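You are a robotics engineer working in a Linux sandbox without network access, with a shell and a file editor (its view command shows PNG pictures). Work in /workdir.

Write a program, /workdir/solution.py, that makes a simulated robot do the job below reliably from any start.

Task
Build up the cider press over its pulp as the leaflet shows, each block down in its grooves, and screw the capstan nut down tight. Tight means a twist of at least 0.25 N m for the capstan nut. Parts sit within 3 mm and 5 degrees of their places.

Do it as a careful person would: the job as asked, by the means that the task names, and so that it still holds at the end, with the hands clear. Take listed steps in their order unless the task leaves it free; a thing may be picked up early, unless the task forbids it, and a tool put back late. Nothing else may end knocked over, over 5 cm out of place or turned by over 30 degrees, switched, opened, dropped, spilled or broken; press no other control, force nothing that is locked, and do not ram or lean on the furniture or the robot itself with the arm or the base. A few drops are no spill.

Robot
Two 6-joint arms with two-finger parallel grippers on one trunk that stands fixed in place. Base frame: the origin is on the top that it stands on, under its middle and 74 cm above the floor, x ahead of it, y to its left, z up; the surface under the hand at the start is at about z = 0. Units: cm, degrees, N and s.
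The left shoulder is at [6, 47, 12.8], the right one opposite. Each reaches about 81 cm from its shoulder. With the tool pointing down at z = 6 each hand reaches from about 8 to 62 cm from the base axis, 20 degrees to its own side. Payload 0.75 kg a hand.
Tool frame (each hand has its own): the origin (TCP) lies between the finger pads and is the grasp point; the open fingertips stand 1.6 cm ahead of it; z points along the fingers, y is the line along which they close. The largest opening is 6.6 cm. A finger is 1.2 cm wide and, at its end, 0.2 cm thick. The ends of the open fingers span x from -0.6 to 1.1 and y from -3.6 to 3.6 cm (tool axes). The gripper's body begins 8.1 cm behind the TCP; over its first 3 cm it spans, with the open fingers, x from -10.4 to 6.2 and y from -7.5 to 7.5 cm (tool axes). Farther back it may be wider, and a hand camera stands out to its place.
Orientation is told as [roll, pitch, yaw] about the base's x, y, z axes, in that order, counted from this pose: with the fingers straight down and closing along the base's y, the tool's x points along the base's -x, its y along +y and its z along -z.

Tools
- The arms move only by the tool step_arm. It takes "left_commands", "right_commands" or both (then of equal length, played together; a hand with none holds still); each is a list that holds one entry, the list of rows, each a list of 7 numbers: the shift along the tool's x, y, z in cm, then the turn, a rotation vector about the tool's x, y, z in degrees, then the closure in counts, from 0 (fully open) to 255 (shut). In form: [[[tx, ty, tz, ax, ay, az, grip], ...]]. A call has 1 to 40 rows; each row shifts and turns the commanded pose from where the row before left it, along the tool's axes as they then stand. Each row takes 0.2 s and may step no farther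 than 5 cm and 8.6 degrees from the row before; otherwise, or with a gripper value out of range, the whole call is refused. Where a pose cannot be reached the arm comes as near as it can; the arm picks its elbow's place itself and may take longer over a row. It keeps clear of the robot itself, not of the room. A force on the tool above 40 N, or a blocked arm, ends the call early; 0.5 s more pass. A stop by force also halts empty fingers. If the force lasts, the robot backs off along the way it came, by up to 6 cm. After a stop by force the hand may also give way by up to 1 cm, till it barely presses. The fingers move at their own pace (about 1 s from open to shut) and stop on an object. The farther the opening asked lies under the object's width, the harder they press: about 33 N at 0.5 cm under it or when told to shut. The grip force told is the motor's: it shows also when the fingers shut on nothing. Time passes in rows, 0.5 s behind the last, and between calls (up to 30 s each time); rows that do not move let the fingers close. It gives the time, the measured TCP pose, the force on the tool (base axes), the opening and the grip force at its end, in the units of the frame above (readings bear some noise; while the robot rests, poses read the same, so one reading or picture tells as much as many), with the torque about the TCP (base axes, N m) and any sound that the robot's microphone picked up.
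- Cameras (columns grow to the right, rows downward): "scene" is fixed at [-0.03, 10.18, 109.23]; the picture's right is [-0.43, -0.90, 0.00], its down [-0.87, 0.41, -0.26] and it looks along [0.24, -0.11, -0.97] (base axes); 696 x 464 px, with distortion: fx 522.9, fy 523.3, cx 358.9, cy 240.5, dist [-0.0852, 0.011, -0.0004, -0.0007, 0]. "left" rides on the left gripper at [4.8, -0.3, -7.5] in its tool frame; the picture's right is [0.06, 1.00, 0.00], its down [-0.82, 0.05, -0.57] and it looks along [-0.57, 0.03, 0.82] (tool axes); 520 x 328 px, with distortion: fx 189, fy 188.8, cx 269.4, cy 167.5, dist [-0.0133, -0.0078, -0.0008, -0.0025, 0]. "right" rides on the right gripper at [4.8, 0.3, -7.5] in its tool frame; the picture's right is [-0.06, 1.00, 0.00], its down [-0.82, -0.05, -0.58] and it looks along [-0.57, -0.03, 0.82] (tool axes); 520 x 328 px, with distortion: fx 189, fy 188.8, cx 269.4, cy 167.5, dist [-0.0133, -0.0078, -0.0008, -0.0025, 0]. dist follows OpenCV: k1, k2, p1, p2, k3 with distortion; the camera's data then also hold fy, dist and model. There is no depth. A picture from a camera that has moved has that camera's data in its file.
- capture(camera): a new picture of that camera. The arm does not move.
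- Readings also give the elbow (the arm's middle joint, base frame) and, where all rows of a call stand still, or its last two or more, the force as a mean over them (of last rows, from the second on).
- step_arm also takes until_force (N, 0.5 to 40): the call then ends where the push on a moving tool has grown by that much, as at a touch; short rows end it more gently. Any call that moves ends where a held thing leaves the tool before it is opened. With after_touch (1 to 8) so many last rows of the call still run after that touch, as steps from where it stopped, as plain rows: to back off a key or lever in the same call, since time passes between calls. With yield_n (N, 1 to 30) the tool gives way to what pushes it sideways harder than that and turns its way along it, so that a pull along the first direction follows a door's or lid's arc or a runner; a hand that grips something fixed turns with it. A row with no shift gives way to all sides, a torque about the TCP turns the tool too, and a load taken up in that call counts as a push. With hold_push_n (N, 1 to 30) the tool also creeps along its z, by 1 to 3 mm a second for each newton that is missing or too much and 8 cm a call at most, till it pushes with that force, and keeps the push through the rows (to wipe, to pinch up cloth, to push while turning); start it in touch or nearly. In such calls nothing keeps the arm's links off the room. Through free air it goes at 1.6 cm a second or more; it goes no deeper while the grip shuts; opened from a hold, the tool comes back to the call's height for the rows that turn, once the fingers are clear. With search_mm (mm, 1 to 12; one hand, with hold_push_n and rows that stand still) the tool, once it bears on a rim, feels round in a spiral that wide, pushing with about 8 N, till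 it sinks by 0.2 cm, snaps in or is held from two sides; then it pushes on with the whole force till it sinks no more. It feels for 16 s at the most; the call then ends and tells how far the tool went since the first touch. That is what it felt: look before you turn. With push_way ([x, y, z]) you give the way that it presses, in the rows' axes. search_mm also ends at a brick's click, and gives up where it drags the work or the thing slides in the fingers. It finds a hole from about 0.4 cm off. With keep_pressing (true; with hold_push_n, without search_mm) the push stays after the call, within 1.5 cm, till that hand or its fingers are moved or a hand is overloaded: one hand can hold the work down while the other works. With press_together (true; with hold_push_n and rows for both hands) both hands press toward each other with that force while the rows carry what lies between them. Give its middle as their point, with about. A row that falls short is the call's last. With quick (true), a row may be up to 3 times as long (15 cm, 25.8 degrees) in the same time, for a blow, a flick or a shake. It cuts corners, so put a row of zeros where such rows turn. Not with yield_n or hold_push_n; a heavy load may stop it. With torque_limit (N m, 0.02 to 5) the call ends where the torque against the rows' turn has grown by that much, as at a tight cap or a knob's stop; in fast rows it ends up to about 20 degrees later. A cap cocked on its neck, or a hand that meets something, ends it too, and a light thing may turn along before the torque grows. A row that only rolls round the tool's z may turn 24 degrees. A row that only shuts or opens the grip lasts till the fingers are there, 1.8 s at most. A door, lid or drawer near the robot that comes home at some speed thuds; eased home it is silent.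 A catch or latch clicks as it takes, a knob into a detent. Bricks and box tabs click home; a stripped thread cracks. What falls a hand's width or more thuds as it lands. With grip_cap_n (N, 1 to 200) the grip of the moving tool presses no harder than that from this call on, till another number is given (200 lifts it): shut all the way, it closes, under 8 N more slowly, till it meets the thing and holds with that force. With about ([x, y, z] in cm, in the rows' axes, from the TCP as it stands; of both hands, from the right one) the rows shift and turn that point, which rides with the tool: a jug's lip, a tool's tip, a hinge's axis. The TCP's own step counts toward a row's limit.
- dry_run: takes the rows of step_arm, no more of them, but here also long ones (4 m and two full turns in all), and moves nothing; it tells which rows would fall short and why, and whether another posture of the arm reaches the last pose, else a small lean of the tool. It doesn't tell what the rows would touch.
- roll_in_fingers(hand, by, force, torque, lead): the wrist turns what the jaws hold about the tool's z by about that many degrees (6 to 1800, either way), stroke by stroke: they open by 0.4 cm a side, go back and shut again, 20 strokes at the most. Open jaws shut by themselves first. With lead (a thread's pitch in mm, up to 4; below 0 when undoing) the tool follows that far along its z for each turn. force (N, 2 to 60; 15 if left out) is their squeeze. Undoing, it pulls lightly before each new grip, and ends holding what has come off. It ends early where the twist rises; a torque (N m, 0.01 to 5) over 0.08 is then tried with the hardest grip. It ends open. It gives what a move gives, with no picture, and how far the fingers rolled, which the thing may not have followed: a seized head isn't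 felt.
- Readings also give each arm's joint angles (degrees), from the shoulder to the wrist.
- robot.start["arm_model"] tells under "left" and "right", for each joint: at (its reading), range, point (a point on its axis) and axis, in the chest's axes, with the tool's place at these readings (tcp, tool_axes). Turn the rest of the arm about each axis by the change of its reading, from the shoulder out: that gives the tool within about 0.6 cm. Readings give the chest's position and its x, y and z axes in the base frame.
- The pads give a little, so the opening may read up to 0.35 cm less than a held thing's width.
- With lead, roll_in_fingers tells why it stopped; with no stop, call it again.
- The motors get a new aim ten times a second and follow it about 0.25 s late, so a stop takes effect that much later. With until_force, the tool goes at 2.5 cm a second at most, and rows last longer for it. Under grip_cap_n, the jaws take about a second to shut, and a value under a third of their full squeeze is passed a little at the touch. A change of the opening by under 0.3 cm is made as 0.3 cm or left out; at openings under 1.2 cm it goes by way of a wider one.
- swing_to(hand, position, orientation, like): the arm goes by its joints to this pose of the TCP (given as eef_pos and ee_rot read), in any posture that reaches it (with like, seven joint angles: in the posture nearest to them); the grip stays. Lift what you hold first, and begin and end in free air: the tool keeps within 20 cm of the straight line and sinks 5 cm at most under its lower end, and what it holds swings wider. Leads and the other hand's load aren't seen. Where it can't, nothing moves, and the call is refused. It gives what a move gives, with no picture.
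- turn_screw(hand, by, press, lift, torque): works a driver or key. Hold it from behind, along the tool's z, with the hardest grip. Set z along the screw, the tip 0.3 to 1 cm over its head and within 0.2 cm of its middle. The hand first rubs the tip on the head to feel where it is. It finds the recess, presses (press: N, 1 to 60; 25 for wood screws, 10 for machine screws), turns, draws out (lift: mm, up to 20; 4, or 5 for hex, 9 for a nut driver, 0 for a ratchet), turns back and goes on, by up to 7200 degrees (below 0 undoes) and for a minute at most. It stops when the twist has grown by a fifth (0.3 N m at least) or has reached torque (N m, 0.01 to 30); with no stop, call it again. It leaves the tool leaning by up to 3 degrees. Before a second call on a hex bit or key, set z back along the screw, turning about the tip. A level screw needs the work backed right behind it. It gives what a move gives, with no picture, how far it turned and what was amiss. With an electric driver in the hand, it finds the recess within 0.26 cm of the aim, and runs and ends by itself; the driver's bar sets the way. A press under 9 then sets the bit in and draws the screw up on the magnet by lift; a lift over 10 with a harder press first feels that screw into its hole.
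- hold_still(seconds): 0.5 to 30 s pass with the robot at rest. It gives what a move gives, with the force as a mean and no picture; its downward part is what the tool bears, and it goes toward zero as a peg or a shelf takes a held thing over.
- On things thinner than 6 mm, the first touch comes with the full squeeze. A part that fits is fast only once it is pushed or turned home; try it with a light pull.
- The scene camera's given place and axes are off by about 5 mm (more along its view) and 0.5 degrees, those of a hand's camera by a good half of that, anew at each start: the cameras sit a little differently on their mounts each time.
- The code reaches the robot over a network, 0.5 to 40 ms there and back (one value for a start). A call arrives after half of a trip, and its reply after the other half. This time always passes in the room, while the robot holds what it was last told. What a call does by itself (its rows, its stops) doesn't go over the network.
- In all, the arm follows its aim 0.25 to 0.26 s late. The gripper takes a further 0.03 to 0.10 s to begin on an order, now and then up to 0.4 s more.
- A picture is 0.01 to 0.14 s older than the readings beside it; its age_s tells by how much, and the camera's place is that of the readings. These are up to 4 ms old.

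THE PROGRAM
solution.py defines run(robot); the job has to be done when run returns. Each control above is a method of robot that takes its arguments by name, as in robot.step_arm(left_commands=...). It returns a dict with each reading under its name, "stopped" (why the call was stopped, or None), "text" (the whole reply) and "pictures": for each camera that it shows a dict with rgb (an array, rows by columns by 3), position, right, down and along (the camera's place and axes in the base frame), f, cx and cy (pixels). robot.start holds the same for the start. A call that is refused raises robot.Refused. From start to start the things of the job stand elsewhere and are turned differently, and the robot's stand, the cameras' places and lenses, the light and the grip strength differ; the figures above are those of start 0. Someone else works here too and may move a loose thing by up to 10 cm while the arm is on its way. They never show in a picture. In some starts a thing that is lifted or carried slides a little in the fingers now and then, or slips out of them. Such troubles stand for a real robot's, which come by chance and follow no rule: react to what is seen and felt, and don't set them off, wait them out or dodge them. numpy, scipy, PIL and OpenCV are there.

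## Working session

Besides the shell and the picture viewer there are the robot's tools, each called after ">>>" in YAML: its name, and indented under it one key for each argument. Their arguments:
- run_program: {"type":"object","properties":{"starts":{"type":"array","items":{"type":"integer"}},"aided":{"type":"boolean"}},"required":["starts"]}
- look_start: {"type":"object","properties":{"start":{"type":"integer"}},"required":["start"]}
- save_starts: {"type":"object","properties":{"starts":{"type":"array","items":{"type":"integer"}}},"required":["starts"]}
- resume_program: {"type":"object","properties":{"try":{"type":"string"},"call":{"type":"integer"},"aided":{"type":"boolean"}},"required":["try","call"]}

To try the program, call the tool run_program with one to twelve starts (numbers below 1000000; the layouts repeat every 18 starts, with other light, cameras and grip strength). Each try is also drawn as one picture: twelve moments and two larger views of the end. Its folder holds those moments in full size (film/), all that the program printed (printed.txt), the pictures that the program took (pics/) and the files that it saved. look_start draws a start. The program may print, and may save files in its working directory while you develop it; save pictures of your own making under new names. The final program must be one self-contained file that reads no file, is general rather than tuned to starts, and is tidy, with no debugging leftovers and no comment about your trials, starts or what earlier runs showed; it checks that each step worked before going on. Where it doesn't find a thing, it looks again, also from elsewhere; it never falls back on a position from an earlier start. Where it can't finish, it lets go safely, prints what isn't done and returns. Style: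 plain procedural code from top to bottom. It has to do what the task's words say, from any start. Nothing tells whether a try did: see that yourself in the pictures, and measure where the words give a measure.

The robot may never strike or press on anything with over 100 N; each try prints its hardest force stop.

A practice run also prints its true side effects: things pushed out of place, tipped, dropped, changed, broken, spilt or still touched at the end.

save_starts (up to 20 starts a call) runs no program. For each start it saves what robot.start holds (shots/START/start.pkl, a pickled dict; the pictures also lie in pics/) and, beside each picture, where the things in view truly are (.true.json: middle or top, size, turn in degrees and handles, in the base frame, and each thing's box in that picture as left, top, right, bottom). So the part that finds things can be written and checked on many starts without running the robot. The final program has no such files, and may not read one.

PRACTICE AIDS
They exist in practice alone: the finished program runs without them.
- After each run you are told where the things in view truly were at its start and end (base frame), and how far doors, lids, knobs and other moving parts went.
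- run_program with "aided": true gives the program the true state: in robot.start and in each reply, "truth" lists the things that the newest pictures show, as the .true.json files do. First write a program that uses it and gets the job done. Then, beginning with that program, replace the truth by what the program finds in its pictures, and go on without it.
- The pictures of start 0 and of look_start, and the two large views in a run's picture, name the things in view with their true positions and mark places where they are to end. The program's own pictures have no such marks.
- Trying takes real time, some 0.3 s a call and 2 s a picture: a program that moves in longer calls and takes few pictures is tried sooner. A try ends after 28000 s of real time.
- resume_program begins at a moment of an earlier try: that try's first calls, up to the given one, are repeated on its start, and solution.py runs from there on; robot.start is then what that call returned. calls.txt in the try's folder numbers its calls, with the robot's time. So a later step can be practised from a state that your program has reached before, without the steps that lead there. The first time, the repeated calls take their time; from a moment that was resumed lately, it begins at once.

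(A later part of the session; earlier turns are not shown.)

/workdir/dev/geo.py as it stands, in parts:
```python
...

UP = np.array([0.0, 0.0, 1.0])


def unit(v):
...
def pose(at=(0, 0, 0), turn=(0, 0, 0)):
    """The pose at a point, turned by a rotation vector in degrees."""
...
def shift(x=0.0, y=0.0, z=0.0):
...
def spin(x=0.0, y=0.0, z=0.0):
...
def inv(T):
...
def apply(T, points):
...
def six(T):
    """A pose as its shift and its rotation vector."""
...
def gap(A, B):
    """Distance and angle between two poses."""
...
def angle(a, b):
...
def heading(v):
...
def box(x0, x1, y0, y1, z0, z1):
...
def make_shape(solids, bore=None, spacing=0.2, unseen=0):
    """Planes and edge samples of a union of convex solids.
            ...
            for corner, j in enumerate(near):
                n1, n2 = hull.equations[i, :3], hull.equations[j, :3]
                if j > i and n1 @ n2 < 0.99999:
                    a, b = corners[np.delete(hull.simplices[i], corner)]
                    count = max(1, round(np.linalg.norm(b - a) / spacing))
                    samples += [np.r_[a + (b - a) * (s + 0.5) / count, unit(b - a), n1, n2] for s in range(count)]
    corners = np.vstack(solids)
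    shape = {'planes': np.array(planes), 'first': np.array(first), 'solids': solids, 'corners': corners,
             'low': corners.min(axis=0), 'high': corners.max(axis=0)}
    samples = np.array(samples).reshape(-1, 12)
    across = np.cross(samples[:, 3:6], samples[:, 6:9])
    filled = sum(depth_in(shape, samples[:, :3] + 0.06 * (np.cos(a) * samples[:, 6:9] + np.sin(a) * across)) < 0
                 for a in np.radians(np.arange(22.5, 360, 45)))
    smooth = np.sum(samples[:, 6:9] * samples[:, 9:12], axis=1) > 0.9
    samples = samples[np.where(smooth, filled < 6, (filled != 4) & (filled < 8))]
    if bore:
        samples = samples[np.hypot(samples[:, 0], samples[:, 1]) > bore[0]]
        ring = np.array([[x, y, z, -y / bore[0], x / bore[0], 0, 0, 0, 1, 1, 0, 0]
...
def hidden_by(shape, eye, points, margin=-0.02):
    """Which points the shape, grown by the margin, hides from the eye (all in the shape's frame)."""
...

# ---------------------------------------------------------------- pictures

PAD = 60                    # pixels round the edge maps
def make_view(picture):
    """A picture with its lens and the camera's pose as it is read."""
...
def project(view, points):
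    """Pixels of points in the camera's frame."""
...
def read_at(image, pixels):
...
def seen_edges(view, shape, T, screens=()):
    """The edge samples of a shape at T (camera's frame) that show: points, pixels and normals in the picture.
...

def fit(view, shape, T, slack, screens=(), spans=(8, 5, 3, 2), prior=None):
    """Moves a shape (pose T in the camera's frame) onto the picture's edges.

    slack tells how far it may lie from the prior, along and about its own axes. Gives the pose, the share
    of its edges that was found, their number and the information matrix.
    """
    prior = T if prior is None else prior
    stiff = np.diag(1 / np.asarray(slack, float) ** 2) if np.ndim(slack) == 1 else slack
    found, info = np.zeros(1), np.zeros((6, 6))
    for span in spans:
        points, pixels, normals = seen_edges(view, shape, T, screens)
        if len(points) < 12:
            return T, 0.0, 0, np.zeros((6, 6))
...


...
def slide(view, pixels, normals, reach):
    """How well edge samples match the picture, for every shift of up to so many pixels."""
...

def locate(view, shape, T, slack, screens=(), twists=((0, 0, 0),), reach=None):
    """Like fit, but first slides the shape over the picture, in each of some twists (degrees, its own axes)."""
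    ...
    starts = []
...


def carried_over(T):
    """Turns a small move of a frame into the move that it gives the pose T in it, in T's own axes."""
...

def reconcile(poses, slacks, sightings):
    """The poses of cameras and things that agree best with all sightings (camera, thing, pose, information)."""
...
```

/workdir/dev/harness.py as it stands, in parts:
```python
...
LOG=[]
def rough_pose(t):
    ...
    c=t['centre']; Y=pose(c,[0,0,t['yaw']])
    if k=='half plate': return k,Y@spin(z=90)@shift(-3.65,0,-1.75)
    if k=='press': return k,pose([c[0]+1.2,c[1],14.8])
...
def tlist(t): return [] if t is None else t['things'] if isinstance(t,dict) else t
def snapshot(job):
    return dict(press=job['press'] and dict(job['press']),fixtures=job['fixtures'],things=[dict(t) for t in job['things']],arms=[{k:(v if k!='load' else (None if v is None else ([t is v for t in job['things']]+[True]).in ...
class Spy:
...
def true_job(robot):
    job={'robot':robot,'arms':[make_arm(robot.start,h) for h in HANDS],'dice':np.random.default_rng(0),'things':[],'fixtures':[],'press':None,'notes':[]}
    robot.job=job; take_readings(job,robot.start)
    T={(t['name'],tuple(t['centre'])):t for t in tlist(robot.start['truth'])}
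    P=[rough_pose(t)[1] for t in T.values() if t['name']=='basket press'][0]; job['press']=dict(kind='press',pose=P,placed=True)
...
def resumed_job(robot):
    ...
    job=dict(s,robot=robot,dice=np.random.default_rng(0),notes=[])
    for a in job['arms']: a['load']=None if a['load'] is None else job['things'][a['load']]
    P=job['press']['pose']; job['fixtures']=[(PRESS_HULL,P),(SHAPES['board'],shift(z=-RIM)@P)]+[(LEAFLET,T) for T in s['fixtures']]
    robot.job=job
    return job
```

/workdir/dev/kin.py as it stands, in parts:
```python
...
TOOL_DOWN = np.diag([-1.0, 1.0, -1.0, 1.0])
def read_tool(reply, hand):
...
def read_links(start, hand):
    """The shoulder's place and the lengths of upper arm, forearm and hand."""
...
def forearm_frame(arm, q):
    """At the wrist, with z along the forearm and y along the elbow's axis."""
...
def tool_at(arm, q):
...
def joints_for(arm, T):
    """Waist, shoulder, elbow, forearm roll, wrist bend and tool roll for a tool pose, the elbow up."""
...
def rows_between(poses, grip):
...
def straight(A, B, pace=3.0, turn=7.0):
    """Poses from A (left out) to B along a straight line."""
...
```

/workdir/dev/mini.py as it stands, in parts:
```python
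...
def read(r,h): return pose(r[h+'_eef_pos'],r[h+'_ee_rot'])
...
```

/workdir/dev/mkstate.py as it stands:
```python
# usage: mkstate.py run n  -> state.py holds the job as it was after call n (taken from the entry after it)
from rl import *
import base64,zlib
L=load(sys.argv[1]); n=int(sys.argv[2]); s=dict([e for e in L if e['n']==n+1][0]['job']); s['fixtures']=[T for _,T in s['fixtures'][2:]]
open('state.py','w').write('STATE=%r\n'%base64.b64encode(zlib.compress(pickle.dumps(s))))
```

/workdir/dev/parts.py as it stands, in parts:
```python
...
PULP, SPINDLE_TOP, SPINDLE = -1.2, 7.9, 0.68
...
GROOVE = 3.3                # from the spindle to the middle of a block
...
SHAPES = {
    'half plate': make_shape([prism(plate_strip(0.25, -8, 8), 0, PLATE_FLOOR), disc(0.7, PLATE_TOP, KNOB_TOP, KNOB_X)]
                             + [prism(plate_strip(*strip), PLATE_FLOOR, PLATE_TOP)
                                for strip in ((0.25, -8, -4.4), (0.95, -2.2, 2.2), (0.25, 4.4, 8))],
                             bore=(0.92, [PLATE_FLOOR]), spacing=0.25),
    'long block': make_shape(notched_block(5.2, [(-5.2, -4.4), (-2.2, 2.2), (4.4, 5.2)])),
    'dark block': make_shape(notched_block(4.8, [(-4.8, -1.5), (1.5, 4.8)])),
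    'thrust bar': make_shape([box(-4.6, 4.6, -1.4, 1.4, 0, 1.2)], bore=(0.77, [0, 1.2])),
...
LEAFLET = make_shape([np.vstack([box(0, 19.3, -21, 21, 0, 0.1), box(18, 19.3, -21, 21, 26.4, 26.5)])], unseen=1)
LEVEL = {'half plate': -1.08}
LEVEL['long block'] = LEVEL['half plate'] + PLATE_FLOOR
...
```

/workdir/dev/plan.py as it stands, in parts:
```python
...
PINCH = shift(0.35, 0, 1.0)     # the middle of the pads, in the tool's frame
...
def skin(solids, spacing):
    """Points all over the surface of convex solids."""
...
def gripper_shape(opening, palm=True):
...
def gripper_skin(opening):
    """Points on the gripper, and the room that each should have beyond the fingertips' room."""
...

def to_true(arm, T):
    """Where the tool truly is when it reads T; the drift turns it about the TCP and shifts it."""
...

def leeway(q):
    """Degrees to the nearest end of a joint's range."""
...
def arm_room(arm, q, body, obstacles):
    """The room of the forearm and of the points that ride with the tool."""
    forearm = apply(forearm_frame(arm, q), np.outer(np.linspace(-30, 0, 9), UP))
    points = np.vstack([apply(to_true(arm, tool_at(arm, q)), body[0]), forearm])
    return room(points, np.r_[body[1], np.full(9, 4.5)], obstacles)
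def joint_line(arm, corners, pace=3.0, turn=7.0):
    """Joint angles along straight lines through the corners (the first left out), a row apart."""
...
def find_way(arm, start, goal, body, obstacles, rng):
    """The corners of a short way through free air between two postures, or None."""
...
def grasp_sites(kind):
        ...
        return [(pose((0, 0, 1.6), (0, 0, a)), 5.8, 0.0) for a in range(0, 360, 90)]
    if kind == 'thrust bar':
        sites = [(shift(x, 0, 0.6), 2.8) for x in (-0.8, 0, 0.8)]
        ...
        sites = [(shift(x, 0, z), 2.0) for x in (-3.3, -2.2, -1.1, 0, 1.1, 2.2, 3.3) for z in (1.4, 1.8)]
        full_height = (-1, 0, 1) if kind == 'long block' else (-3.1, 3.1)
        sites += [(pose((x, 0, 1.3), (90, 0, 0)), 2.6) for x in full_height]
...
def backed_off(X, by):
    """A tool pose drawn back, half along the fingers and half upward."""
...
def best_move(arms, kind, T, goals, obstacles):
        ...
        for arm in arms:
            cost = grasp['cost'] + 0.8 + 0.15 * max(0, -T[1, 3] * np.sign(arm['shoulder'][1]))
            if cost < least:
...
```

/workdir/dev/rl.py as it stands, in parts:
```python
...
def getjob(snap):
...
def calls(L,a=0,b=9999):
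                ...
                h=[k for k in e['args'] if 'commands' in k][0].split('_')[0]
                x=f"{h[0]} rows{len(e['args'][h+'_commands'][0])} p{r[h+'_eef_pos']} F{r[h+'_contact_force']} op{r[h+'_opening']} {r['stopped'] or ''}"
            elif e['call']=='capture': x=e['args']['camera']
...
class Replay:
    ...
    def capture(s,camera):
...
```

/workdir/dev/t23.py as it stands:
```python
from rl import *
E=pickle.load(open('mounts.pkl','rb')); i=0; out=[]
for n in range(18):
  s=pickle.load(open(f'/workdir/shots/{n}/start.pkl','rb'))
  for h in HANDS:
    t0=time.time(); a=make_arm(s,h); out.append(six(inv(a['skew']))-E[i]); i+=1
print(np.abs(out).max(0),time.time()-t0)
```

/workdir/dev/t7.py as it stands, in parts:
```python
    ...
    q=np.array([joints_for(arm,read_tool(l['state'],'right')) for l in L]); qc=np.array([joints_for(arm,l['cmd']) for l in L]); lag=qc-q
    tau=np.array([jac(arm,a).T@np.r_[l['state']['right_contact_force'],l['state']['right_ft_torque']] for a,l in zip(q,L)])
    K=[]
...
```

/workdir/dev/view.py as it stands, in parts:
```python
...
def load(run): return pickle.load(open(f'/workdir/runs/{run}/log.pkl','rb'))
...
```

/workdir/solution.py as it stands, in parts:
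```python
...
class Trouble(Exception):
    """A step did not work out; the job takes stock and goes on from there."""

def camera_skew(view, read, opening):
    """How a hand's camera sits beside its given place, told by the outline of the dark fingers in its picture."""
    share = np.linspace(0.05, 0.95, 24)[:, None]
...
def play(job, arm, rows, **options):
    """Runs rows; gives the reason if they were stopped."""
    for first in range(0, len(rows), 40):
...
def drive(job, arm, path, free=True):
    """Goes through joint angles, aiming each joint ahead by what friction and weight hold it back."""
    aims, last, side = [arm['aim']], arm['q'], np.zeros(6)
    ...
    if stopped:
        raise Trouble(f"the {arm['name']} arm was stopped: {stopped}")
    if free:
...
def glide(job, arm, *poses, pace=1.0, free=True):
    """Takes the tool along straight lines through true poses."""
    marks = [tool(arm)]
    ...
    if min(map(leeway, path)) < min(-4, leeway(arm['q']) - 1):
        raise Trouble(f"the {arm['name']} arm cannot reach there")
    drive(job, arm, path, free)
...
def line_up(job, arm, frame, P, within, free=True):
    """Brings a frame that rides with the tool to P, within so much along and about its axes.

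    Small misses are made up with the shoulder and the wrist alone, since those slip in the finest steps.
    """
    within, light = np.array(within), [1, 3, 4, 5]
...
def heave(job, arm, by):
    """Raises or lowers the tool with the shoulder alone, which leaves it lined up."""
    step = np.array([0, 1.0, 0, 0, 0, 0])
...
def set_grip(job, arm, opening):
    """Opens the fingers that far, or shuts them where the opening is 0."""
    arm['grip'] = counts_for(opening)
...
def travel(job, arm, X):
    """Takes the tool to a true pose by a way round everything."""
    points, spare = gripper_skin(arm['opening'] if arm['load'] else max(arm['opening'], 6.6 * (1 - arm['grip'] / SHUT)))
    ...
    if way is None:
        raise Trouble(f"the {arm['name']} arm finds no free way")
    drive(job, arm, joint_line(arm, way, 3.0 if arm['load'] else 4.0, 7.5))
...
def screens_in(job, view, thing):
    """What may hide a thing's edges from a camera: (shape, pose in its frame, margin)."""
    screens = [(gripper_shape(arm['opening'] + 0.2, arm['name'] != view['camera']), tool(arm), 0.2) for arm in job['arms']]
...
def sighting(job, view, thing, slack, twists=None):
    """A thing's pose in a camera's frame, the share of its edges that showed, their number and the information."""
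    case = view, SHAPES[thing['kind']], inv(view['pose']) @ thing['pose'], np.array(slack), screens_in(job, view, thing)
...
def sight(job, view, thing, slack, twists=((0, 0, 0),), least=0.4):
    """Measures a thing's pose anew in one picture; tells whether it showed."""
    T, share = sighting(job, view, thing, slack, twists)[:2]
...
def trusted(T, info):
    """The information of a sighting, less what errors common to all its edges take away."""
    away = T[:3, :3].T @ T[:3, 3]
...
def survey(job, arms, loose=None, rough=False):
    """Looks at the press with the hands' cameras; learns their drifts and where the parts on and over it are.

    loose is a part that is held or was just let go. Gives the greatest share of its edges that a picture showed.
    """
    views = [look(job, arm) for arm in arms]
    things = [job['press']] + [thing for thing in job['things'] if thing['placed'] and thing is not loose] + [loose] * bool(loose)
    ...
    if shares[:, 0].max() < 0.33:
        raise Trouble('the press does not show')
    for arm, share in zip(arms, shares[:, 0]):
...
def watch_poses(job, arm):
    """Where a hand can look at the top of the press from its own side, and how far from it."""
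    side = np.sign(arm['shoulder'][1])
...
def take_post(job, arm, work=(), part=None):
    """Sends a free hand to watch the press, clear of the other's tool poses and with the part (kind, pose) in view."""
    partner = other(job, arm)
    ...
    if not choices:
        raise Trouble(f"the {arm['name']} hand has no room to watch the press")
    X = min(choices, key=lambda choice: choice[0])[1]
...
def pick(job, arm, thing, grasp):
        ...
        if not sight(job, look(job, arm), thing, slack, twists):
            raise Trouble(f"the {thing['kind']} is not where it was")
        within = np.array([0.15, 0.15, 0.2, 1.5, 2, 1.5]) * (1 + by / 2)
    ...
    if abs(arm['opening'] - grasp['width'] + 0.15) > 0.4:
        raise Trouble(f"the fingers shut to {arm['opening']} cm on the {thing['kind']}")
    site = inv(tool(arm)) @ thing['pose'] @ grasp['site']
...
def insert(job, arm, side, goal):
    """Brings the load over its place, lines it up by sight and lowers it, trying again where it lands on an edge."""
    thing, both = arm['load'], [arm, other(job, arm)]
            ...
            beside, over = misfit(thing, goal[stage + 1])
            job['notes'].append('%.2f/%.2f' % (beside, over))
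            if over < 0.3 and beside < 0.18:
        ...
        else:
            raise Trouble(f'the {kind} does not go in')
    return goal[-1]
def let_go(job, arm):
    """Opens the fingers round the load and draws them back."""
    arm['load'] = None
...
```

```bash
cd /workdir/dev; export OPENBLAS_NUM_THREADS=1; mkdir -p old; cp geo.py plan.py act.py harness.py rl.py old/; python3 - <<'EOF'
s=open('geo.py').read()
s=s.replace('''def fit(view, shape, T, slack, screens=(), spans=(8, 5, 3, 2), prior=None):
    """Moves a shape (pose T in the camera's frame) onto the picture's edges.

    slack tells how far it may lie from the prior, along and about its own axes. Gives the pose, the share
    of its edges that was found, their number and the information matrix.
    """
    prior = T if prior is None else prior
    stiff = np.diag(1 / np.asarray(slack, float) ** 2) if np.ndim(slack) == 1 else slack
''','''def fit(view, shape, T, stiff, screens=(), spans=(8, 5, 3, 2), prior=None):
    """Moves a shape (pose T in the camera's frame) onto the picture's edges, held to the prior by a stiffness.

    Gives the pose, the share of its edges that was found, their number and the information matrix.
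    """
    prior = T if prior is None else prior
''')
a=s.index('def locate('); b=s.index('def carried_over')
s=s[:a]+'''def locate(view, shape, T, stiff, screens, reach, moves=(STILL,)):
    """Like fit, but first slides the shape over the picture by up to reach cm, after each of some moves."""
    depth = np.linalg.norm(apply(T, shape['middle']))
    reach = int(min(PAD, reach * view['f'][0] / max(depth, 8)))
    starts = []
    for guess in (T @ move for move in moves):
        points, pixels, normals = seen_edges(view, shape, guess, screens)
        if len(points) >= 12:
            score = slide(view, pixels, normals, reach)
            tops = np.argwhere(score == cv2.dilate(score, np.ones((7, 7))))
            away = np.median(apply(guess, points)[:, 2]) / view['f'][0]
            starts += [(score[y, x], shift((x - reach) * away, (y - reach) * away) @ guess) for y, x in tops]
    starts = [T] + [start for _, start in sorted(starts, key=lambda start: -start[0])[:3]]
    fits = [fit(view, shape, start, stiff, screens, prior=T) for start in starts]
    moves = [six(inv(T) @ found[0]) for found in fits]
    return fits[np.argmax([found[1] - 0.002 * move @ stiff @ move for found, move in zip(fits, moves)])]


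'''+s[b:]
s=s.replace('''def reconcile(poses, slacks, sightings):''','''def stiffness(slack, T=STILL):
    """The information on a pose T in a frame that may be off by so much along and about the frame's axes."""
    A = carried_over(T)
    return np.linalg.inv(A @ np.diag(np.square(slack)) @ A.T)


def reconcile(poses, slacks, sightings):''')
s=s.replace("UP = np.array([0.0, 0.0, 1.0])\n","UP = np.array([0.0, 0.0, 1.0])\nSTILL = np.eye(4)\n")
s=s.replace("""'low': corners.min(axis=0), 'high': corners.max(axis=0)}""","""'low': corners.min(axis=0), 'high': corners.max(axis=0)}
    shape['middle'] = (shape['low'] + shape['high']) / 2""")
open('geo.py','w').write(s)

s=open('plan.py').read()
a=s.index('def to_true('); b=s.index('def leeway')
s=s[:a]+'''def true_tool(arm, q):
    """Where the tool truly is at these readings: the joints are off by their offsets, the tool by a drift too."""
    T = tool_at(arm, q + arm['offsets'])
    return shift(*T[:3, 3]) @ arm['drift'] @ shift(*-T[:3, 3]) @ T


def joints(arm, X):
    """The readings at which the tool truly is at X."""
    at = X[:3, 3] - arm['drift'][:3, 3]
    return joints_for(arm, shift(*at) @ inv(arm['drift']) @ shift(*-at) @ X) - arm['offsets']


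'''+s[b:]
s=s.replace("apply(to_true(arm, tool_at(arm, q)), body[0])","apply(true_tool(arm, q), body[0])")
s=s.replace("forearm = apply(forearm_frame(arm, q), ","forearm = apply(forearm_frame(arm, q + arm['offsets']), ")
open('plan.py','w').write(s)
EOF
cat > act.py <<'EOF'
from plan import *

# ---------------------------------------------------------------- moving the arms

DEAD_BAND = np.array([0.15, 0.85, 0.45, 0.2, 0.3, 0.22])    # degrees by which friction holds each joint back
TOO_LITTLE = np.array([0.05, 0.1, 0.1, 0.1, 0.1, 0.2])      # degrees that are not worth moving a joint for
SHOULDER = np.array([0, 1.0, 0, 0, 0, 0])
FOREARM = make_shape([box(-4, 4, -4, 4, -33, 3)], unseen=1)
SHUT = 255


class Trouble(Exception):
    """A step did not work out; the job takes stock and goes on from there."""


def take_readings(job, reply):
    for arm in job['arms']:
        arm['read'] = read_tool(reply, arm['name'])
        arm['q'] = joints_for(arm, arm['read'])
        arm['opening'] = reply[arm['name'] + '_opening']
        arm['twist'] = -np.array(reply[arm['name'] + '_ft_torque']) @ arm['read'][:3, 2]
        if arm['load']:
            arm['load']['pose'] = tool(arm) @ arm['hold']


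def tool(arm):
    return true_tool(arm, arm['q'])


def other(job, arm):
    return job['arms'][arm is job['arms'][0]]


def play(job, arm, rows, **options):
    """Runs rows; gives the reason if they were stopped."""
    for first in range(0, len(rows), 40):
        reply = job['robot'].step_arm(**{arm['name'] + '_commands': [rows[first:first + 40]]}, **options)
        take_readings(job, reply)
        for row in rows[first:first + 40]:
            arm['aim'] = arm['aim'] @ pose(row[:3], row[3:6])
        if reply['stopped'] or gap(arm['aim'], arm['read'])[0] > 4:
            arm['aim'] = arm['read']
        if arm['load'] and arm['opening'] < arm['grasp']['width'] - 0.7:
            thing, arm['load'] = arm['load'], None
            forget(job, thing)
            raise Trouble(f"the {thing['kind']} slipped out of the {arm['name']} hand")
        if reply['stopped']:
            return reply['stopped']
    return None


def drive(job, arm, path, free=True):
    """Goes through joint angles, aiming each joint ahead by what friction and weight hold it back."""
    aims, last, side = [arm['aim']], arm['q'], np.zeros(6)
    for q in path:
        moving = np.abs(q - last) > TOO_LITTLE
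        side, last = np.where(moving, np.sign(q - last), side), np.where(moving, q, last)
        aims += straight(aims[-1], tool_at(arm, q + arm['sag'] + side * DEAD_BAND), 4.8, 8.4)
    stopped = play(job, arm, rows_between(aims + aims[-1:], arm['grip']))
    if stopped:
        raise Trouble(f"the {arm['name']} arm was stopped: {stopped}")
    if free:
        arm['sag'] = np.clip(arm['sag'] + 0.45 * np.clip(path[-1] - arm['q'], -0.9, 0.9), -1.4, 1.4)


def glide(job, arm, *poses, pace=1.0, free=True):
    """Takes the tool along straight lines through true poses."""
    marks = [tool(arm)]
    for X in poses:
        marks += straight(marks[-1], X, pace, 5.0)
    path = [joints(arm, X) for X in marks[1:]]
    if min(map(leeway, path)) < min(-6, leeway(arm['q']) - 1):
        raise Trouble(f"the {arm['name']} arm cannot reach there")
    drive(job, arm, path, free)


def line_up(job, arm, frame, P, within, free=True):
    """Brings a frame that rides with the tool to P, within so much along and about its axes.

    Small misses are made up with the shoulder and the wrist alone, since those slip in the finest steps.
    """
    within, light = np.array(within), np.eye(6)[[1, 3, 4, 5]]
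    for attempt in range(9):
        now = tool(arm) @ frame
        miss = six(inv(now) @ P) / within
        if np.abs(miss).max() < 1:
            break
        if attempt > 1 and gap(now, P)[0] > 0.9:
            raise Trouble(f"the {arm['name']} hand is held back")
        effects = np.array([six(inv(now) @ true_tool(arm, arm['q'] + one) @ frame) / within for one in light]).T
        step = np.linalg.lstsq(effects, miss, rcond=None)[0]
        if np.abs(effects @ step - miss).max() > 0.8 or np.abs(step).max() > 2.5:
            glide(job, arm, P @ inv(frame), pace=0.8, free=free)
        else:
            step[0] *= abs(six(inv(now) @ P)[:3] @ now[2, :3]) > 0.7 * within[2]
            drive(job, arm, [arm['q'] + step @ light], free)


def swung(arm, P, by):
    """The pose to which the shoulder alone raises P by so much."""
    out = (P[:3, 3] - arm['shoulder']) * (1, 1, 0)
    axis = spin(z=arm['q'][0])[:3, 1]
    return pose(arm['shoulder'], axis * np.degrees(by / np.cross(axis, out)[2])) @ shift(*-arm['shoulder']) @ P


def heave(job, arm, by):
    """Raises or lowers the tool with the shoulder alone, which leaves it lined up."""
    step = SHOULDER * by / ((true_tool(arm, arm['q'] + SHOULDER) - tool(arm)) @ PINCH)[2, 3]
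    count = int(max(1, np.ceil(abs(by) / 0.4)))
    drive(job, arm, [arm['q'] + step * k / count for k in range(1, count + 1)], free=False)


def counts_for(opening):
    return int(np.clip(round(SHUT * (1 - opening / 6.6)), 0, SHUT))


def set_grip(job, arm, opening):
    """Opens the fingers that far, or shuts them where the opening is 0."""
    arm['grip'] = counts_for(opening)
    play(job, arm, [[0.0] * 6 + [arm['grip']]])


def forget(job, thing):
    job['things'] = [one for one in job['things'] if one is not thing]


def obstacles_for(job, *without):
    return job['fixtures'] + [(SHAPES[thing['kind']], thing['pose']) for thing in job['things']
                              if not any(thing is one for one in without)]


def arm_solids(arm, q, opening):
    return [(gripper_shape(opening), true_tool(arm, q)), (FOREARM, forearm_frame(arm, q + arm['offsets']))]


def travel(job, arm, X):
    """Takes the tool to a true pose by a way round everything."""
    points, spare = gripper_skin(max(arm['opening'], 6.6 * (1 - arm['grip'] / SHUT)))
    if arm['load']:
        carried = apply(arm['hold'], skin(SHAPES[arm['load']['kind']]['solids'], 0.9))
        points, spare = np.vstack([points, carried]), np.r_[spare, np.zeros(len(carried))]
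    partner = other(job, arm)
    obstacles = obstacles_for(job, arm['load']) + arm_solids(partner, partner['q'], partner['opening'])
    way = find_way(arm, arm['q'], joints(arm, X), (points, spare), obstacles, job['dice'])
    if way is None:
        raise Trouble(f"the {arm['name']} arm finds no free way")
    drive(job, arm, joint_line(arm, way, 3.0 if arm['load'] else 4.0, 7.5))


# ---------------------------------------------------------------- looking with the hands' cameras

FINGER_OUTLINE = [((-1.32, 0.23, -3), (-0.1, 0, 1.6)), ((0, 0, 1.6), (0.76, 0, 1.6)), ((0.86, 0.25, 1.6), (1.85, 1.95, -3))]
IN_HAND = (0.35, 0.15, 0.35, 3, 9, 3)       # how far a load may have slid, along and about the axes of the pads
AT_REST = (0.1, 0.1, 0.03, 0.2, 0.2, 0.7)
ASTRAY = (0.5, 0.5, 0.5, 4, 4, 5)
SHOWS = 0.33                                # the least share of a thing's edges that counts as seen


def camera_skew(view, read, opening):
    """How a hand's camera sits beside its given place, told by the outline of the dark fingers in its picture."""
    share = np.linspace(0.05, 0.95, 24)[:, None]
    lines = [((np.array(line) + (0, opening / 2, 0)) * (1, side, 1))[::side] for side in (1, -1) for line in FINGER_OUTLINE]
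    points = apply(inv(view['read']) @ read, np.vstack([a + share * (b - a) for a, b in lines]))
    grey, move = cv2.GaussianBlur(view['rgb'].mean(axis=2), (0, 0), 0.7), np.zeros(6)
    for span in (16, 8, 3, 3):
        pixels = project(view, apply(pose(move[:3], move[3:]), points))
        along = unit(np.gradient(pixels.reshape(len(lines), -1, 2), axis=1).reshape(-1, 2))
        outward, steps = np.c_[along[:, 1], -along[:, 0]], np.arange(-span, span + 0.1, 0.25)
        tone = read_at(grey if span < 4 else np.log(grey + 25), pixels[:, None] + steps[:, None] * outward[:, None])
        edges = pixels + steps[np.gradient(tone, axis=1).argmax(axis=1), None] * outward

        def misses(guess):
            off = np.sum((edges - project(view, apply(pose(guess[:3], guess[3:]), points))) * outward, axis=1)
            return np.r_[off / (1 + off ** 2) ** 0.4 / 1.5, guess / 0.28]
        move = least_squares(misses, move).x
    return inv(pose(move[:3], move[3:]))


def make_arm(start, hand):
    arm = dict(read_links(start, hand), name=hand, offsets=np.zeros(6), drift=STILL, fixes=[], sag=-0.45 * SHOULDER,
               grip=0, load=None, aim=read_tool(start, hand))
    view = make_view(start['pictures'][hand])
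    arm['skew'] = camera_skew(view, arm['aim'], start[hand + '_opening'])
    arm['mount'] = inv(arm['aim']) @ view['read'] @ arm['skew']
    return arm


def learn_drift(arm, X, sure):
    """Takes in that the tool truly is at X; the joints' offsets are fitted to all the fixes that were sure."""
    def misses(guess):
        offs = [six(inv(shift(*guess[6:]) @ tool_at(arm, q + guess[:6])) @ Y) for q, Y in arm['fixes']]
        return np.r_[(np.array(offs) / np.repeat([0.15, 0.45], 3)).ravel(), guess / np.repeat([2.5, 0.5], [6, 3])]
    if sure and all(np.abs(q - arm['q']).max() > 10 for q, _ in arm['fixes']):
        arm['fixes'] = arm['fixes'][-15:] + [(arm['q'], X)]
        arm['offsets'] = least_squares(misses, np.zeros(9), loss='soft_l1', f_scale=2, max_nfev=12).x[:6]
    T = tool_at(arm, arm['q'] + arm['offsets'])
    arm['drift'] = X @ inv(T)
    arm['drift'][:3, 3] = (X - T)[:3, 3]


def look(job, arm):
    view = make_view(job['robot'].capture(camera=arm['name'])['pictures'][arm['name']])
    arm['mount'] = inv(arm['read']) @ view['read'] @ arm['skew']
    return dict(view, camera=arm['name'], pose=tool(arm) @ arm['mount'])


def screens_in(job, view, thing):
    """What may hide a thing's edges from a camera: (shape, pose in its frame, margin)."""
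    screens = [(gripper_shape(arm['opening'] + 0.2, arm['name'] != view['camera']), tool(arm), 0.2) for arm in job['arms']]
    screens += [(SHAPES[one['kind']], one['pose'], -0.02 if one['placed'] else 0.05)
                for one in [job['press']] + job['things'] if one is not thing]
    return [(shape, inv(view['pose']) @ T, margin) for shape, T, margin in screens]


def sighting(job, view, thing, stiff, reach=None, moves=(STILL,)):
    """A thing's pose in a camera's frame, the share of its edges that showed, their number and the information."""
    case = view, SHAPES[thing['kind']], inv(view['pose']) @ thing['pose'], stiff, screens_in(job, view, thing)
    return locate(*case, reach, moves) if reach else fit(*case, spans=(3, 2, 2))


def sight(job, view, thing, stiff, reach, moves=(STILL,)):
    """Measures a thing's pose anew in one picture; tells whether it showed."""
    T, share = sighting(job, view, thing, stiff, reach, moves)[:2]
    if share > SHOWS:
        thing['pose'] = view['pose'] @ T
    return share > SHOWS


def in_hand(arm):
    """The stiffness with which a load is expected where it was held, the reach of a search, and its likely slides."""
    hold = inv(PINCH) @ arm['hold']
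    return stiffness(IN_HAND, hold), 1.0, [inv(hold) @ spin(y=a) @ hold for a in (0, -10, 10, -22, 22)]


def trusted(T, info):
    """The information of a sighting, less what errors common to all its edges take away."""
    away = T[:3, :3].T @ T[:3, 3]
    floor = np.diag([0.015, 0.015, 0.015, 0.12, 0.12, 0.12]) ** 2
    floor[:3, :3] += np.outer(away, away) * 0.004 ** 2
    return np.linalg.solve(np.eye(6) + info @ floor, info)


def sight_press(job, view, spread):
    """The press in a hand's picture; it is sought farther off where it does not show as expected."""
    found = sighting(job, view, job['press'], stiffness(spread), 2.5 * spread[0])
    if found[1] < 0.48 and found[2] > 150:
        corners = [spin(x, y, z) for x in (-3, 3) for y in (-3, 3) for z in (-3, 3)]
        wider = sighting(job, view, job['press'], stiffness([1.5] * 3 + [4.5] * 3), 4, corners)
        if wider[1] > max(0.45, found[1] + 0.08):
            return wider, True
    return found, False


def survey(job, arms, loose=None, rough=False, turns=(0,)):
    """Looks at the press with the hands' cameras; learns their drifts and where the parts on and over it are.

    loose is a part that is held or may have moved, by one of the turns too. Gives the greatest share of its
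    edges that a picture showed.
    """
    views = [look(job, arm) for arm in arms]
    things = [job['press']] + [one for one in job['things'] if one['placed'] and one is not loose] + [loose] * bool(loose)
    holder = next((arm for arm in arms if loose and arm['load'] is loose), None)
    poses = [view['pose'] for view in views] + [thing['pose'] for thing in things]
    slacks = [np.repeat([1.0, 3.0], 3) * (1.5 if not arm['fixes'] else 0.5 if rough else 0.25) for arm in arms]
    slacks += [[1e-3] * 6] + [np.array(ASTRAY) * (2, 2, 2, 5, 5, 9) if one is loose else AT_REST for one in things[1:]]
    search = in_hand(holder) if holder else (stiffness(np.array(ASTRAY) * (1, 1, 1, 1, 1, len(turns))), 1.3, [spin(z=a) for a in turns])
    for searching in (True, False):
        sightings, shares, sure = [], np.zeros((len(views), len(things))), []
        for i, view in enumerate(views):
            for k, thing in enumerate(things):
                if not searching:
                    found = sighting(job, view, thing, stiffness([0.2] * 3 + [1.5] * 3))
                elif k == 0:
                    found, far = sight_press(job, view, slacks[i])
                    slacks[i] = slacks[i] * (1 + 5 * far)
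                elif thing is loose:
                    found = sighting(job, view, thing, *search)
                else:
                    continue
                if found[1] > SHOWS and found[2] > (150 if searching and k == 0 else 20):
                    sightings.append((i, len(views) + k, found[0], trusted(found[0], found[3])))
                    shares[i, k] = found[1]
                sure += [found[1] > 0.48 and found[2] > 250] * (k == 0)
        if holder:
            sightings.append((arms.index(holder), len(poses) - 1, inv(holder['mount']) @ holder['hold'], search[0]))
        best = reconcile(poses, slacks, sightings)
        for thing, T in zip(things[1:], best[len(views) + 1:]):
            thing['pose'] = T
        for arm, view, T, fix in zip(arms, views, best, sure):
            view['pose'] = T
            learn_drift(arm, T @ inv(arm['mount']), fix and not searching)
    if holder:
        holder['hold'] = inv(tool(holder)) @ loose['pose']
    if not shares[:, 0].any():
        raise Trouble('the press does not show')
    job['views'] = views
    return shares[:, -1].max()


def watch_poses(job, arm):
    """Where a hand can look at the top of the press from its own side, and how far from it."""
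    side = np.sign(arm['shoulder'][1])
    for away in (23, 26, 29, 33):
        for around in (65, 80, 95, 110, 125):
            for height in (28, 38):
                line = job['press']['pose'] @ shift(z=2.5) @ spin(z=(around - 180) * side) @ spin(y=height - 90)
                yield line @ shift(z=away) @ spin(y=20) @ TOOL_DOWN @ shift(*-arm['mount'][:3, 3]), away


def take_post(job, arm, work=(), part=None):
    """Sends a free hand to watch the press, clear of the other's tool poses and with the part (kind, pose) in view."""
    partner = other(job, arm)
    postures = [partner['q']] + [joints(partner, X) for X in work]
    obstacles = obstacles_for(job) + [solid for q in postures for solid in arm_solids(partner, q, 5)]
    choices = []
    for X, away in watch_poses(job, arm):
        q, eye = joints(arm, X), (X @ arm['mount'])[:3, 3]
        if leeway(q) > 0 and arm_room(arm, q, gripper_skin(6.6), obstacles) > 1.8:
            cost = away / 10 + 0.3 * (gap(tool(arm), X)[0] > 1.5)
            if part:
                points = apply(inv(work[-1]) @ part[1], SHAPES[part[0]]['points'][::5])
                cost += 3 * hidden_by(gripper_shape(2), apply(inv(work[-1]), eye), points, 0.3).mean()
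                cost += abs(unit(eye - part[1][:3, 3]) @ unit((work[-1] @ partner['mount'] - part[1])[:3, 3]))
            choices.append((cost, X))
    if not choices:
        raise Trouble(f"the {arm['name']} hand has no room to watch the press")
    X = min(choices, key=lambda choice: choice[0])[1]
    if gap(tool(arm), X)[0] > 1.5:
        arm['grip'] = 0
        travel(job, arm, X)
        survey(job, [arm], rough=True)


# ---------------------------------------------------------------- picking up and putting in place

UNDER = {'long block': 'half plate', 'dark block': 'long block', 'thrust bar': 'dark block'}
# how closely a part is lined up over its place, along and about its own axes
WITHIN = {'half plate': (0.07, 0.06, 0.25, 1.3, 1.3, 0.5), 'long block': (0.07, 0.05, 0.22, 1.5, 1.2, 0.4),
          'dark block': (0.06, 0.05, 0.22, 1.5, 1.2, 0.5), 'thrust bar': (0.07, 0.07, 0.25, 1.5, 1.5, 0.6),
          'collar': (0.06, 0.06, 0.25, 4, 4, 12), 'nut': (0.06, 0.06, 0.25, 1.5, 1.5, 12)}
LEAD_IN = 0.7               # how far the nut sinks onto the spindle before its thread takes


def pick(job, arm, thing, grasp):
    """Takes up a thing that the hand hovers over, with a last look from close by."""
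    within = np.array([0.15, 0.15, 0.18, 1.5, 2, 1.5])
    line_up(job, arm, PINCH, backed_off(thing['pose'] @ grasp['tool'], 2.5) @ PINCH, 2.2 * within)
    if not sight(job, look(job, arm), thing, stiffness([0.3] * 3 + [2] * 3), 0.8):
        forget(job, thing)
        raise Trouble(f"the {thing['kind']} is not where it was")
    line_up(job, arm, PINCH, thing['pose'] @ grasp['tool'] @ PINCH, within)
    set_grip(job, arm, 0)
    if abs(arm['opening'] - grasp['width'] + 0.15) > 0.4:
        raise Trouble(f"the fingers shut to {arm['opening']} cm on the {thing['kind']}")
    site = inv(tool(arm)) @ thing['pose'] @ grasp['site']
    square = np.degrees(np.cross(site[:3, 1], (0, np.sign(site[1, 1]), 0)))
    arm['hold'] = pose(site[:3, 3] * (1, 0, 1), square) @ shift(*-site[:3, 3]) @ site @ inv(grasp['site'])
    arm['load'], arm['grasp'], thing['placed'] = thing, grasp, False
    glide(job, arm, shift(z=1.5) @ tool(arm), shift(z=4) @ tool(arm))
    if sight(job, look(job, arm), thing, *in_hand(arm)):
        arm['hold'] = inv(tool(arm)) @ thing['pose']


def middle(thing):
    return apply(thing['pose'], SHAPES[thing['kind']]['middle'])


def placed(job, kind):
    return [thing for thing in job['things'] if thing['placed'] and thing['kind'] == kind]


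def place_of(job, kind, side):
    """Where a part belongs in the press as the leaflet shows it."""
    aside = {'half plate': spin(z=90 - 90 * side), 'long block': shift(y=side * GROOVE),
             'dark block': shift(x=side * GROOVE) @ spin(z=90)}.get(kind, STILL)
    return job['press']['pose'] @ shift(z=LEVEL[kind]) @ aside


def seat(job, kind, side):
    """Where a part goes down into the grooves of the parts under it, as those lie."""
    if kind not in UNDER:
        return place_of(job, kind, side)
    level = job['press']['pose'] @ shift(z=LEVEL[kind])
    outward = {'long block': (0, side, 0), 'dark block': (side, 0, 0), 'thrust bar': (0, 0, 0)}[kind]
    ends = []
    for under in placed(job, UNDER[kind]):
        T = inv(level) @ under['pose']
        slot = GROOVE * np.round(outward @ T[:3, :3]) + (2.8 * (kind == 'long block'), 0, 0)
        ends.append(apply(T, slot) * (1, 1, 0))
    along = unit(ends[0] - ends[1])
    return level @ pose((ends[0] - along * (ends[0] @ along)) * (kind != 'thrust bar'), (0, 0, heading(along)))


def goals_for(job, kind):
    """The ways down into a kind's free places: a pose over the press, then pairs of poses before and after it enters."""
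    top = SPINDLE_TOP - LEVEL[kind]
    heights = {'half plate': [3.5, 1.6, 0], 'long block': [3.5, 1.0, 0], 'dark block': [2.7, 1.05, 0],
               'thrust bar': [top + 1.8, top + 0.5, top - 0.8, 1.05, 0], 'collar': [top + 1.8, top + 0.5, top - 0.7, 0.6],
               'nut': [top + 1.8, top + 0.5, top - 0.5]}[kind]
    outward = [1.2 * (kind == 'half plate')] + [0] * 4
    turns = {'half plate': [0], 'collar': range(0, 360, 15), 'nut': range(0, 360, 15)}.get(kind, [0, 180])
    seats = [seat(job, kind, side) for side in (1, -1)[:COUNT[kind]]]
    return [[S @ spin(z=a) @ shift(x, 0, z) for x, z in zip(outward, heights)] for S in seats for a in turns
            if all(np.linalg.norm(middle(one) - apply(S, SHAPES[kind]['middle'])) > 3 for one in placed(job, kind))]


def misfit(thing, P):
    """How far a part lies beside P, and how far it stands over it: by its highest corner, or a ring by its middle."""
    shape, T = SHAPES[thing['kind']], inv(P) @ thing['pose']
    marks = shape['middle'][None] if thing['kind'] in ('collar', 'nut') else shape['corners']
    return np.linalg.norm((apply(T, shape['middle']) - shape['middle'])[:2]), (apply(T, marks) - marks)[:, 2].max()


def insert(job, arm, goal):
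    """Brings the load over its place, lines it up by sight and lowers it, trying again where it lands on an edge."""
    thing, both = arm['load'], [arm, other(job, arm)]
    kind = thing['kind']
    travel(job, arm, goal[0] @ inv(arm['hold']))
    survey(job, both, thing, rough=True)
    for stage in range(1, len(goal) - 1, 2):
        threaded = stage > 1
        within = WITHIN[kind] + np.array([0.15, 0.15, 0, 0, 0, 0]) * threaded
        for attempt in range(10):
            for _ in range(2 if attempt == 0 else 1):
                goal = min(goals_for(job, kind), key=lambda one: sum(gap(one[-1], goal[-1])))
                entry = 0.25 + 0.5 * (goal[stage + 1][2, 3] > job['press']['pose'][2, 3] + SPINDLE_TOP - 1)
                ready = swung(arm, shift(z=entry) @ goal[stage + 1], (goal[stage] - goal[stage + 1])[2, 3] - entry)
                line_up(job, arm, arm['hold'], ready, within, not threaded)
                if attempt == 0 and not _:
                    survey(job, both, thing)
            heave(job, arm, (goal[stage + 1] - thing['pose'])[2, 3] - 0.15)
            survey(job, both, thing)
            beside, over = misfit(thing, goal[stage + 1])
            job['notes'].append('%.2f/%.2f' % (beside, over))
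            if over < 0.3 and beside < (0.11 + 0.025 * attempt if COUNT[kind] == 2 else 0.25):
                break
            heave(job, arm, max(0.5, (goal[stage] - thing['pose'])[2, 3]))
        else:
            raise Trouble(f'the {kind} does not go in')
    if kind == 'collar':
        glide(job, arm, shift(*(goal[-1] - thing['pose'])[:3, 3]) @ tool(arm), pace=0.5, free=False)


def let_go(job, arm):
    """Opens the fingers round the load and draws them back."""
    arm['load'] = None
    set_grip(job, arm, arm['grasp']['width'] + 1.0)
    glide(job, arm, backed_off(tool(arm), 4.5))


# ---------------------------------------------------------------- screwing the nut down

KEY = shift(z=1.0)          # on the axis that the wrist rolls about, level with the pads
KEY_OPENING, KEY_LIFT = 4.2, 3.2
TIGHT = 0.25


def key_pose(arm, nut):
    """The pose of KEY with the fingers between the nut's wings and the wrist wound back, and how far it leans.

    Upright, the tool cannot reach the top of the spindle, so it leans toward the shoulder by as little as it can.
    """
    N = nut['pose']
    tilt = np.cross(UP, unit((arm['shoulder'] - N[:3, 3]) * (1, 1, 0)))
    for lean in range(3, 40):
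        poses = [pose(N[:3, 3] + 1.7 * UP, tilt * lean) @ spin(z=heading(N[:3, 0]) + a) @ TOOL_DOWN for a in range(45, 360, 90)]
        poses = [P for P in poses if leeway(joints(arm, P @ inv(KEY))) > 1]
        if poses:
            return min(poses, key=lambda P: joints(arm, P @ inv(KEY))[5]), lean
    return None, np.inf


def set_key(job, arm, nut):
    """From over the nut, winds the wrist back and lowers the fingers between the wings."""
    for _ in range(4):
        lifted = joints(arm, swung(arm, key_pose(arm, nut)[0], KEY_LIFT) @ inv(KEY))
        drive(job, arm, joint_line(arm, [arm['q'], lifted], turn=8))
        if not survey(job, [arm, other(job, arm)], nut, turns=(0, -18, 18, -36, 36)):
            raise Trouble('the nut does not show on the spindle')
        P = key_pose(arm, nut)[0]
        line_up(job, arm, KEY, swung(arm, shift(z=0.8) @ P, KEY_LIFT - 0.8), (0.12, 0.12, 0.35, 2.5, 2.5, 3))
        heave(job, arm, (P - tool(arm) @ KEY)[2, 3])
        if (tool(arm) @ KEY - P)[2, 3] < 0.6:
            return
        heave(job, arm, KEY_LIFT - (tool(arm) @ KEY - P)[2, 3])
    raise Trouble("the fingers do not go between the nut's wings")


def roll(job, arm, nut, by, step, **options):
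    """Rolls the wrist, and the nut with it; gives the reason if it was stopped."""
    before, count = arm['q'][5], int(np.ceil(abs(by) / step))
    stopped = play(job, arm, [[0.0] * 5 + [float(by / count), arm['grip']]] * count, **options)
    if by > 0:
        nut['pose'] = nut['pose'] @ spin(z=before - arm['q'][5])
    return stopped
EOF
python3 - <<'EOF'
s=open('parts.py').read()
if 'COUNT' not in s:
    s=s.replace("LEVEL = {'half plate': -1.08}","COUNT = {'half plate': 2, 'long block': 2, 'dark block': 2, 'thrust bar': 1, 'collar': 1, 'nut': 1}\nLEVEL = {'half plate': -1.12}")
open('parts.py','w').write(s)
s=open('harness.py').read()
s=s.replace("    robot.job=job\n    return job","    for a in job['arms']:\n        a.setdefault('offsets',np.zeros(6)); a.setdefault('fixes',[])\n    robot.job=job\n    return job")
open('harness.py','w').write(s)
EOF
python3 mkstate.py 016_start0 15; cat > x5.py <<'EOF'
def nut(robot,job,tag):
    T=tlist(robot.capture(camera='left')['truth']); a=job['arms'][1]
    t=[t for t in T if 'nut' in t['name']][0]
    print(tag,t['centre'],t['yaw'],[x['centre'][2] for x in T if 'bar' in x['name']]); return t
def run(robot):
    robot=Spy(robot); job=resumed_job(robot)
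    try:
        L,R=job['arms']; th=[t for t in job['things'] if t['kind']=='nut'][0]; th['pose']=pose([34,.5,22.0],[0,0,120])
        R['grip']=counts_for(KEY_OPENING); travel(job,R,swung(R,key_pose(R,th)[0],KEY_LIFT)@inv(KEY))
        for stroke in range(12):
            set_key(job,R,th); n=robot.n; z=th['pose'][2,3]
            stop=roll(job,R,th,162-R['q'][5],8,torque_limit=0.15)
            nut(robot,job,'%d z%.2f q%.0f tw%.2f %s'%(n,z,R['q'][5],R['twist'],(stop or '')[:150]))
            if stop: break
            roll(job,R,th,-6,8); heave(job,R,KEY_LIFT+(key_pose(R,th)[0]-tool(R)@KEY)[2,3])
        for i in range(30):
            if R['q'][5]>165 or R['twist']>1.5: break
            stop=roll(job,R,th,3,3); r=robot.hold_still(seconds=.5); take_readings(job,r)
            nut(robot,job,' q%.1f lag%.1f tw%.2f %s %s'%(R['q'][5],joints_for(R,R['aim'])[5]-R['q'][5],R['twist'],(stop or '')[:50],LOG[-2]['reply'].get('sound','')))
    except Exception: print(traceback.format_exc()[-400:])
    robot.hold_still(seconds=0.5)
    pickle.dump(LOG,open('log.pkl','wb'))
EOF
python3 build.py geo kin parts plan act harness state x5; python3 t23.py
```

```text
[0.01 0.02 0.03 0.08 0.07 0.09] 0.08270788192749023
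```

>>> resume_program:
  try: "016_start0"
  call: 274
  aided: true

```text
start 0: the program ran to its end; ended at 734 s after 61 calls; force stops 0; side effects: none; picture: runs/018_start0/film.png
truly, at the start (base frame, cm): half plate middle [23.6, 19.9, 2.9], turned -9.0 degrees; half plate middle [40.9, 21.9, 2.9], turned 91.0 degrees; long block middle [22.0, -29.1, 2.4], turned -52.0 degrees; long block middle [48.1, -30.9, 2.4], turned 178.0 degrees; dark block middle [15.9, -15.8, 1.3], turned -87.0 degrees; dark block middle [47.3, -15.8, 2.4], turned -57.0 degrees; thrust bar middle [31.0, 35.0, 2.7], turned 0.0 degrees; brass collar middle [38.0, -30.5, 2.4], turned -90.0 degrees; capstan nut middle [27.2, -38.9, 2.3], turned 70.0 degrees; basket press middle [32.8, 0.5, 11.9], turned -90.0 degrees; cider press board middle [34.0, 0.5, 1.3], turned -90.0 degrees; cider press leaflet middle [62.9, 3.4, 13.3], turned -88.0 degrees
truly, at the end (base frame, cm): half plate middle [37.7, 0.3, 15.5], turned -90.0 degrees; half plate middle [30.4, 0.4, 15.5], turned 90.0 degrees; long block middle [34.2, 3.7, 16.3], turned 0.0 degrees; long block middle [34.1, -2.9, 16.3], turned 180.0 degrees; dark block middle [37.5, 0.6, 18.3], turned 90.0 degrees; dark block middle [30.9, 0.6, 18.3], turned -90.0 degrees; thrust bar middle [34.0, 0.6, 19.7], turned -180.0 degrees; brass collar middle [34.0, 0.5, 20.6], turned 119.0 degrees; capstan nut middle [34.0, 0.5, 22.5], turned -149.0 degrees; basket press middle [32.8, 0.5, 11.9], turned -90.0 degrees; cider press board middle [34.0, 0.5, 1.3], turned -90.0 degrees; cider press leaflet middle [62.9, 3.4, 13.3], turned -88.0 degrees
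6 z21.93 q162 tw-0.05  [34.0, 0.5, 23.0] -147.0 [19.7]
17 z21.80 q162 tw0.03  [34.0, 0.5, 22.9] -61.0 [19.7]
26 z21.65 q162 tw0.02  [34.0, 0.5, 22.8] 32.0 [19.7]
38 z21.51 q162 tw0.05  [34.0, 0.5, 22.6] 120.0 [19.7]
48 z21.37 q161 tw0.00  [34.0, 0.5, 22.5] -152.0 [19.7]
e "solution.py", line 1095, in set_key
    line_up(job, arm, KEY, swung(arm, shift(z=0.8) @ P, KEY_LIFT - 0.8), (0.12, 0.12, 0.35, 2.5, 2.5, 3))
    ~~~~~~~^^^^^^^^^^^^^^^^^^^^^^^^^^^^^^^^^^^^^^^^^^^^^^^^^^^^^^^^^^^^^^^^^^^^^^^^^^^^^^^^^^^^^^^^^^^^^^
  File "solution.py", line 703, in line_up
    raise Trouble(f"the {arm['name']} hand is held back")
<run_path>.Trouble: the right hand is held back
```

```bash
cd /workdir/dev; export OPENBLAS_NUM_THREADS=1; python3 -c "
from rl import *
L=load('018_start0'); ims=[]
for e in L[44:]:
    if e['n']<len(L):
        j=getjob(L[e['n']]['job']); R=j['arms'][1]; x=''
        if e['call']=='capture': x=[(t['centre'][2],t['yaw']) for t in things(e['reply']['truth']) if 'nut' in t['name']],six(j['things'][-1]['pose'])
        else: x=(e['reply']['right_contact_force'],(tool(R)@shift(z=1))[:3,3],'%.0f'%angle(-tool(R)[:3,2],UP),R['q'].round(1),(joints_for(R,R['aim'])-R['q']).round(1),R['sag'].round(1))
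        print(e['n'],'/'.join(e['stack'][:3]),*x)
"
```

```text
45 set_key/survey/look [(22.6, 121.0)] [ 34.04   0.35  21.37   1.16  -0.52 121.45]
46 set_key/line_up/drive [1.0, 2.0, 1.4] [33.79  0.03 26.45] 17 [  60.2   44.5   22.5   -1.6   97.1 -107.2] [-0.1 -0.7  1.2  0.2 -1.3  0.1] [-0.1 -0.6  0.9  0.1 -1.1 -0.2]
47 set_key/line_up/drive [-1.5, -2.9, -3.0] [33.77 -0.14 26.39] 17 [  60.2   44.4   22.6   -1.6   97.5 -106.9] [-0.  -0.6  0.8 -0.2 -0.7 -0.4] [-0.1 -0.6  0.9  0.  -1.1 -0.3]
48 set_key/heave/drive [1.8, 2.2, 4.3] [34.2   0.52 22.63] 13 [  60.1   48.1   23.    -1.6   97.3 -106.7] [-0.   0.   0.5  0.  -0.8 -0.5] [-0.1 -0.6  0.9  0.  -1.1 -0.3]
49 roll/play [-2.5, -5.4, -3.9] [34.49  0.59 22.17] 13 [ 59.9  48.8  22.7  -1.6  97.1 161.4] [ 0.2 -0.6  0.7 -0.  -0.7  0.1] [-0.1 -0.6  0.9  0.  -1.1 -0.3]
50 nut [(22.5, -152.0)] [  34.04    0.35   21.37   -0.48    1.31 -146.62]
51 roll/play [7.7, 12.5, 7.6] [34.54  0.56 22.26] 13 [ 59.8  48.7  22.7  -1.6  97.1 156.3] [ 0.2 -0.5  0.8  0.  -0.7 -0.8] [-0.1 -0.6  0.9  0.  -1.1 -0.3]
52 heave/drive/play [13.9, 24.1, 12.7] [34.15 -0.04 26.36] 17 [ 59.8  44.5  22.8  -1.5  96.7 156.1] [-0.1 -1.3  0.9 -0.  -0.7 -0.1] [-0.1 -0.6  0.9  0.  -1.1 -0.3]
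53 set_key/drive/play [4.5, 8.8, 2.9] [33.8  -0.41 26.23] 16 [  60.2   44.3   23.1   -2.1   97.8 -109.3] [ 0.1 -1.5  1.6  0.2 -1.2 -0.2] [-0.1 -0.6  1.   0.2 -1.3 -0.1]
54 set_key/survey/look [(22.5, -149.0)] [  34.04    0.35   21.37   -0.48    1.31 -146.62]
55 set_key/survey/look [(22.5, -149.0)] [  34.02    0.37   21.22   -0.57    1.68 -149.36]
56 set_key/line_up/glide [-11.0, -19.8, -11.5] [33.91  0.35 25.91] 16 [  60.2   48.1   16.6   -1.5  100.8 -106.4] [ 0.1 -1.5  3.2  0.1 -1.8  0.1] [-0.  -1.   1.4  0.1 -1.4 -0.1]
57 set_key/line_up/drive [-10.0, -17.7, -10.9] [33.85  0.01 26.29] 15 [  60.3   48.6   14.9   -1.9  102.6 -106.1] [-0.1 -1.5  3.2  0.1 -1.9 -0.4] [-0.1 -1.2  1.4  0.2 -1.4 -0.2]
58 set_key/line_up/drive [-10.9, -17.7, -11.8] [33.79 -0.11 26.95] 15 [  60.2   49.2   12.3   -1.8  104.3 -106.5] [-0.  -1.9  3.9  0.1 -2.2 -0.3] [-0.  -1.4  1.4  0.1 -1.4 -0.2]
59 set_key/line_up/drive [-4.8, -8.9, -3.7] [33.76  0.09 26.22] 14 [  60.2   51.3    9.8   -1.5  106.  -106.4] [-0.1 -1.8  4.   0.1 -2.3 -0.1] [-0.1 -1.4  1.4  0.  -1.4 -0.1]
60 set_key/line_up/drive [-5.1, -10.3, -4.9] [33.77 -0.19 27.13] 15 [  60.2   53.6    3.3   -2.   109.7 -106.2] [-0.1 -3.7  7.8  0.  -4.4 -0.3] [-0.1 -1.4  1.4  0.1 -1.4 -0.2]
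```

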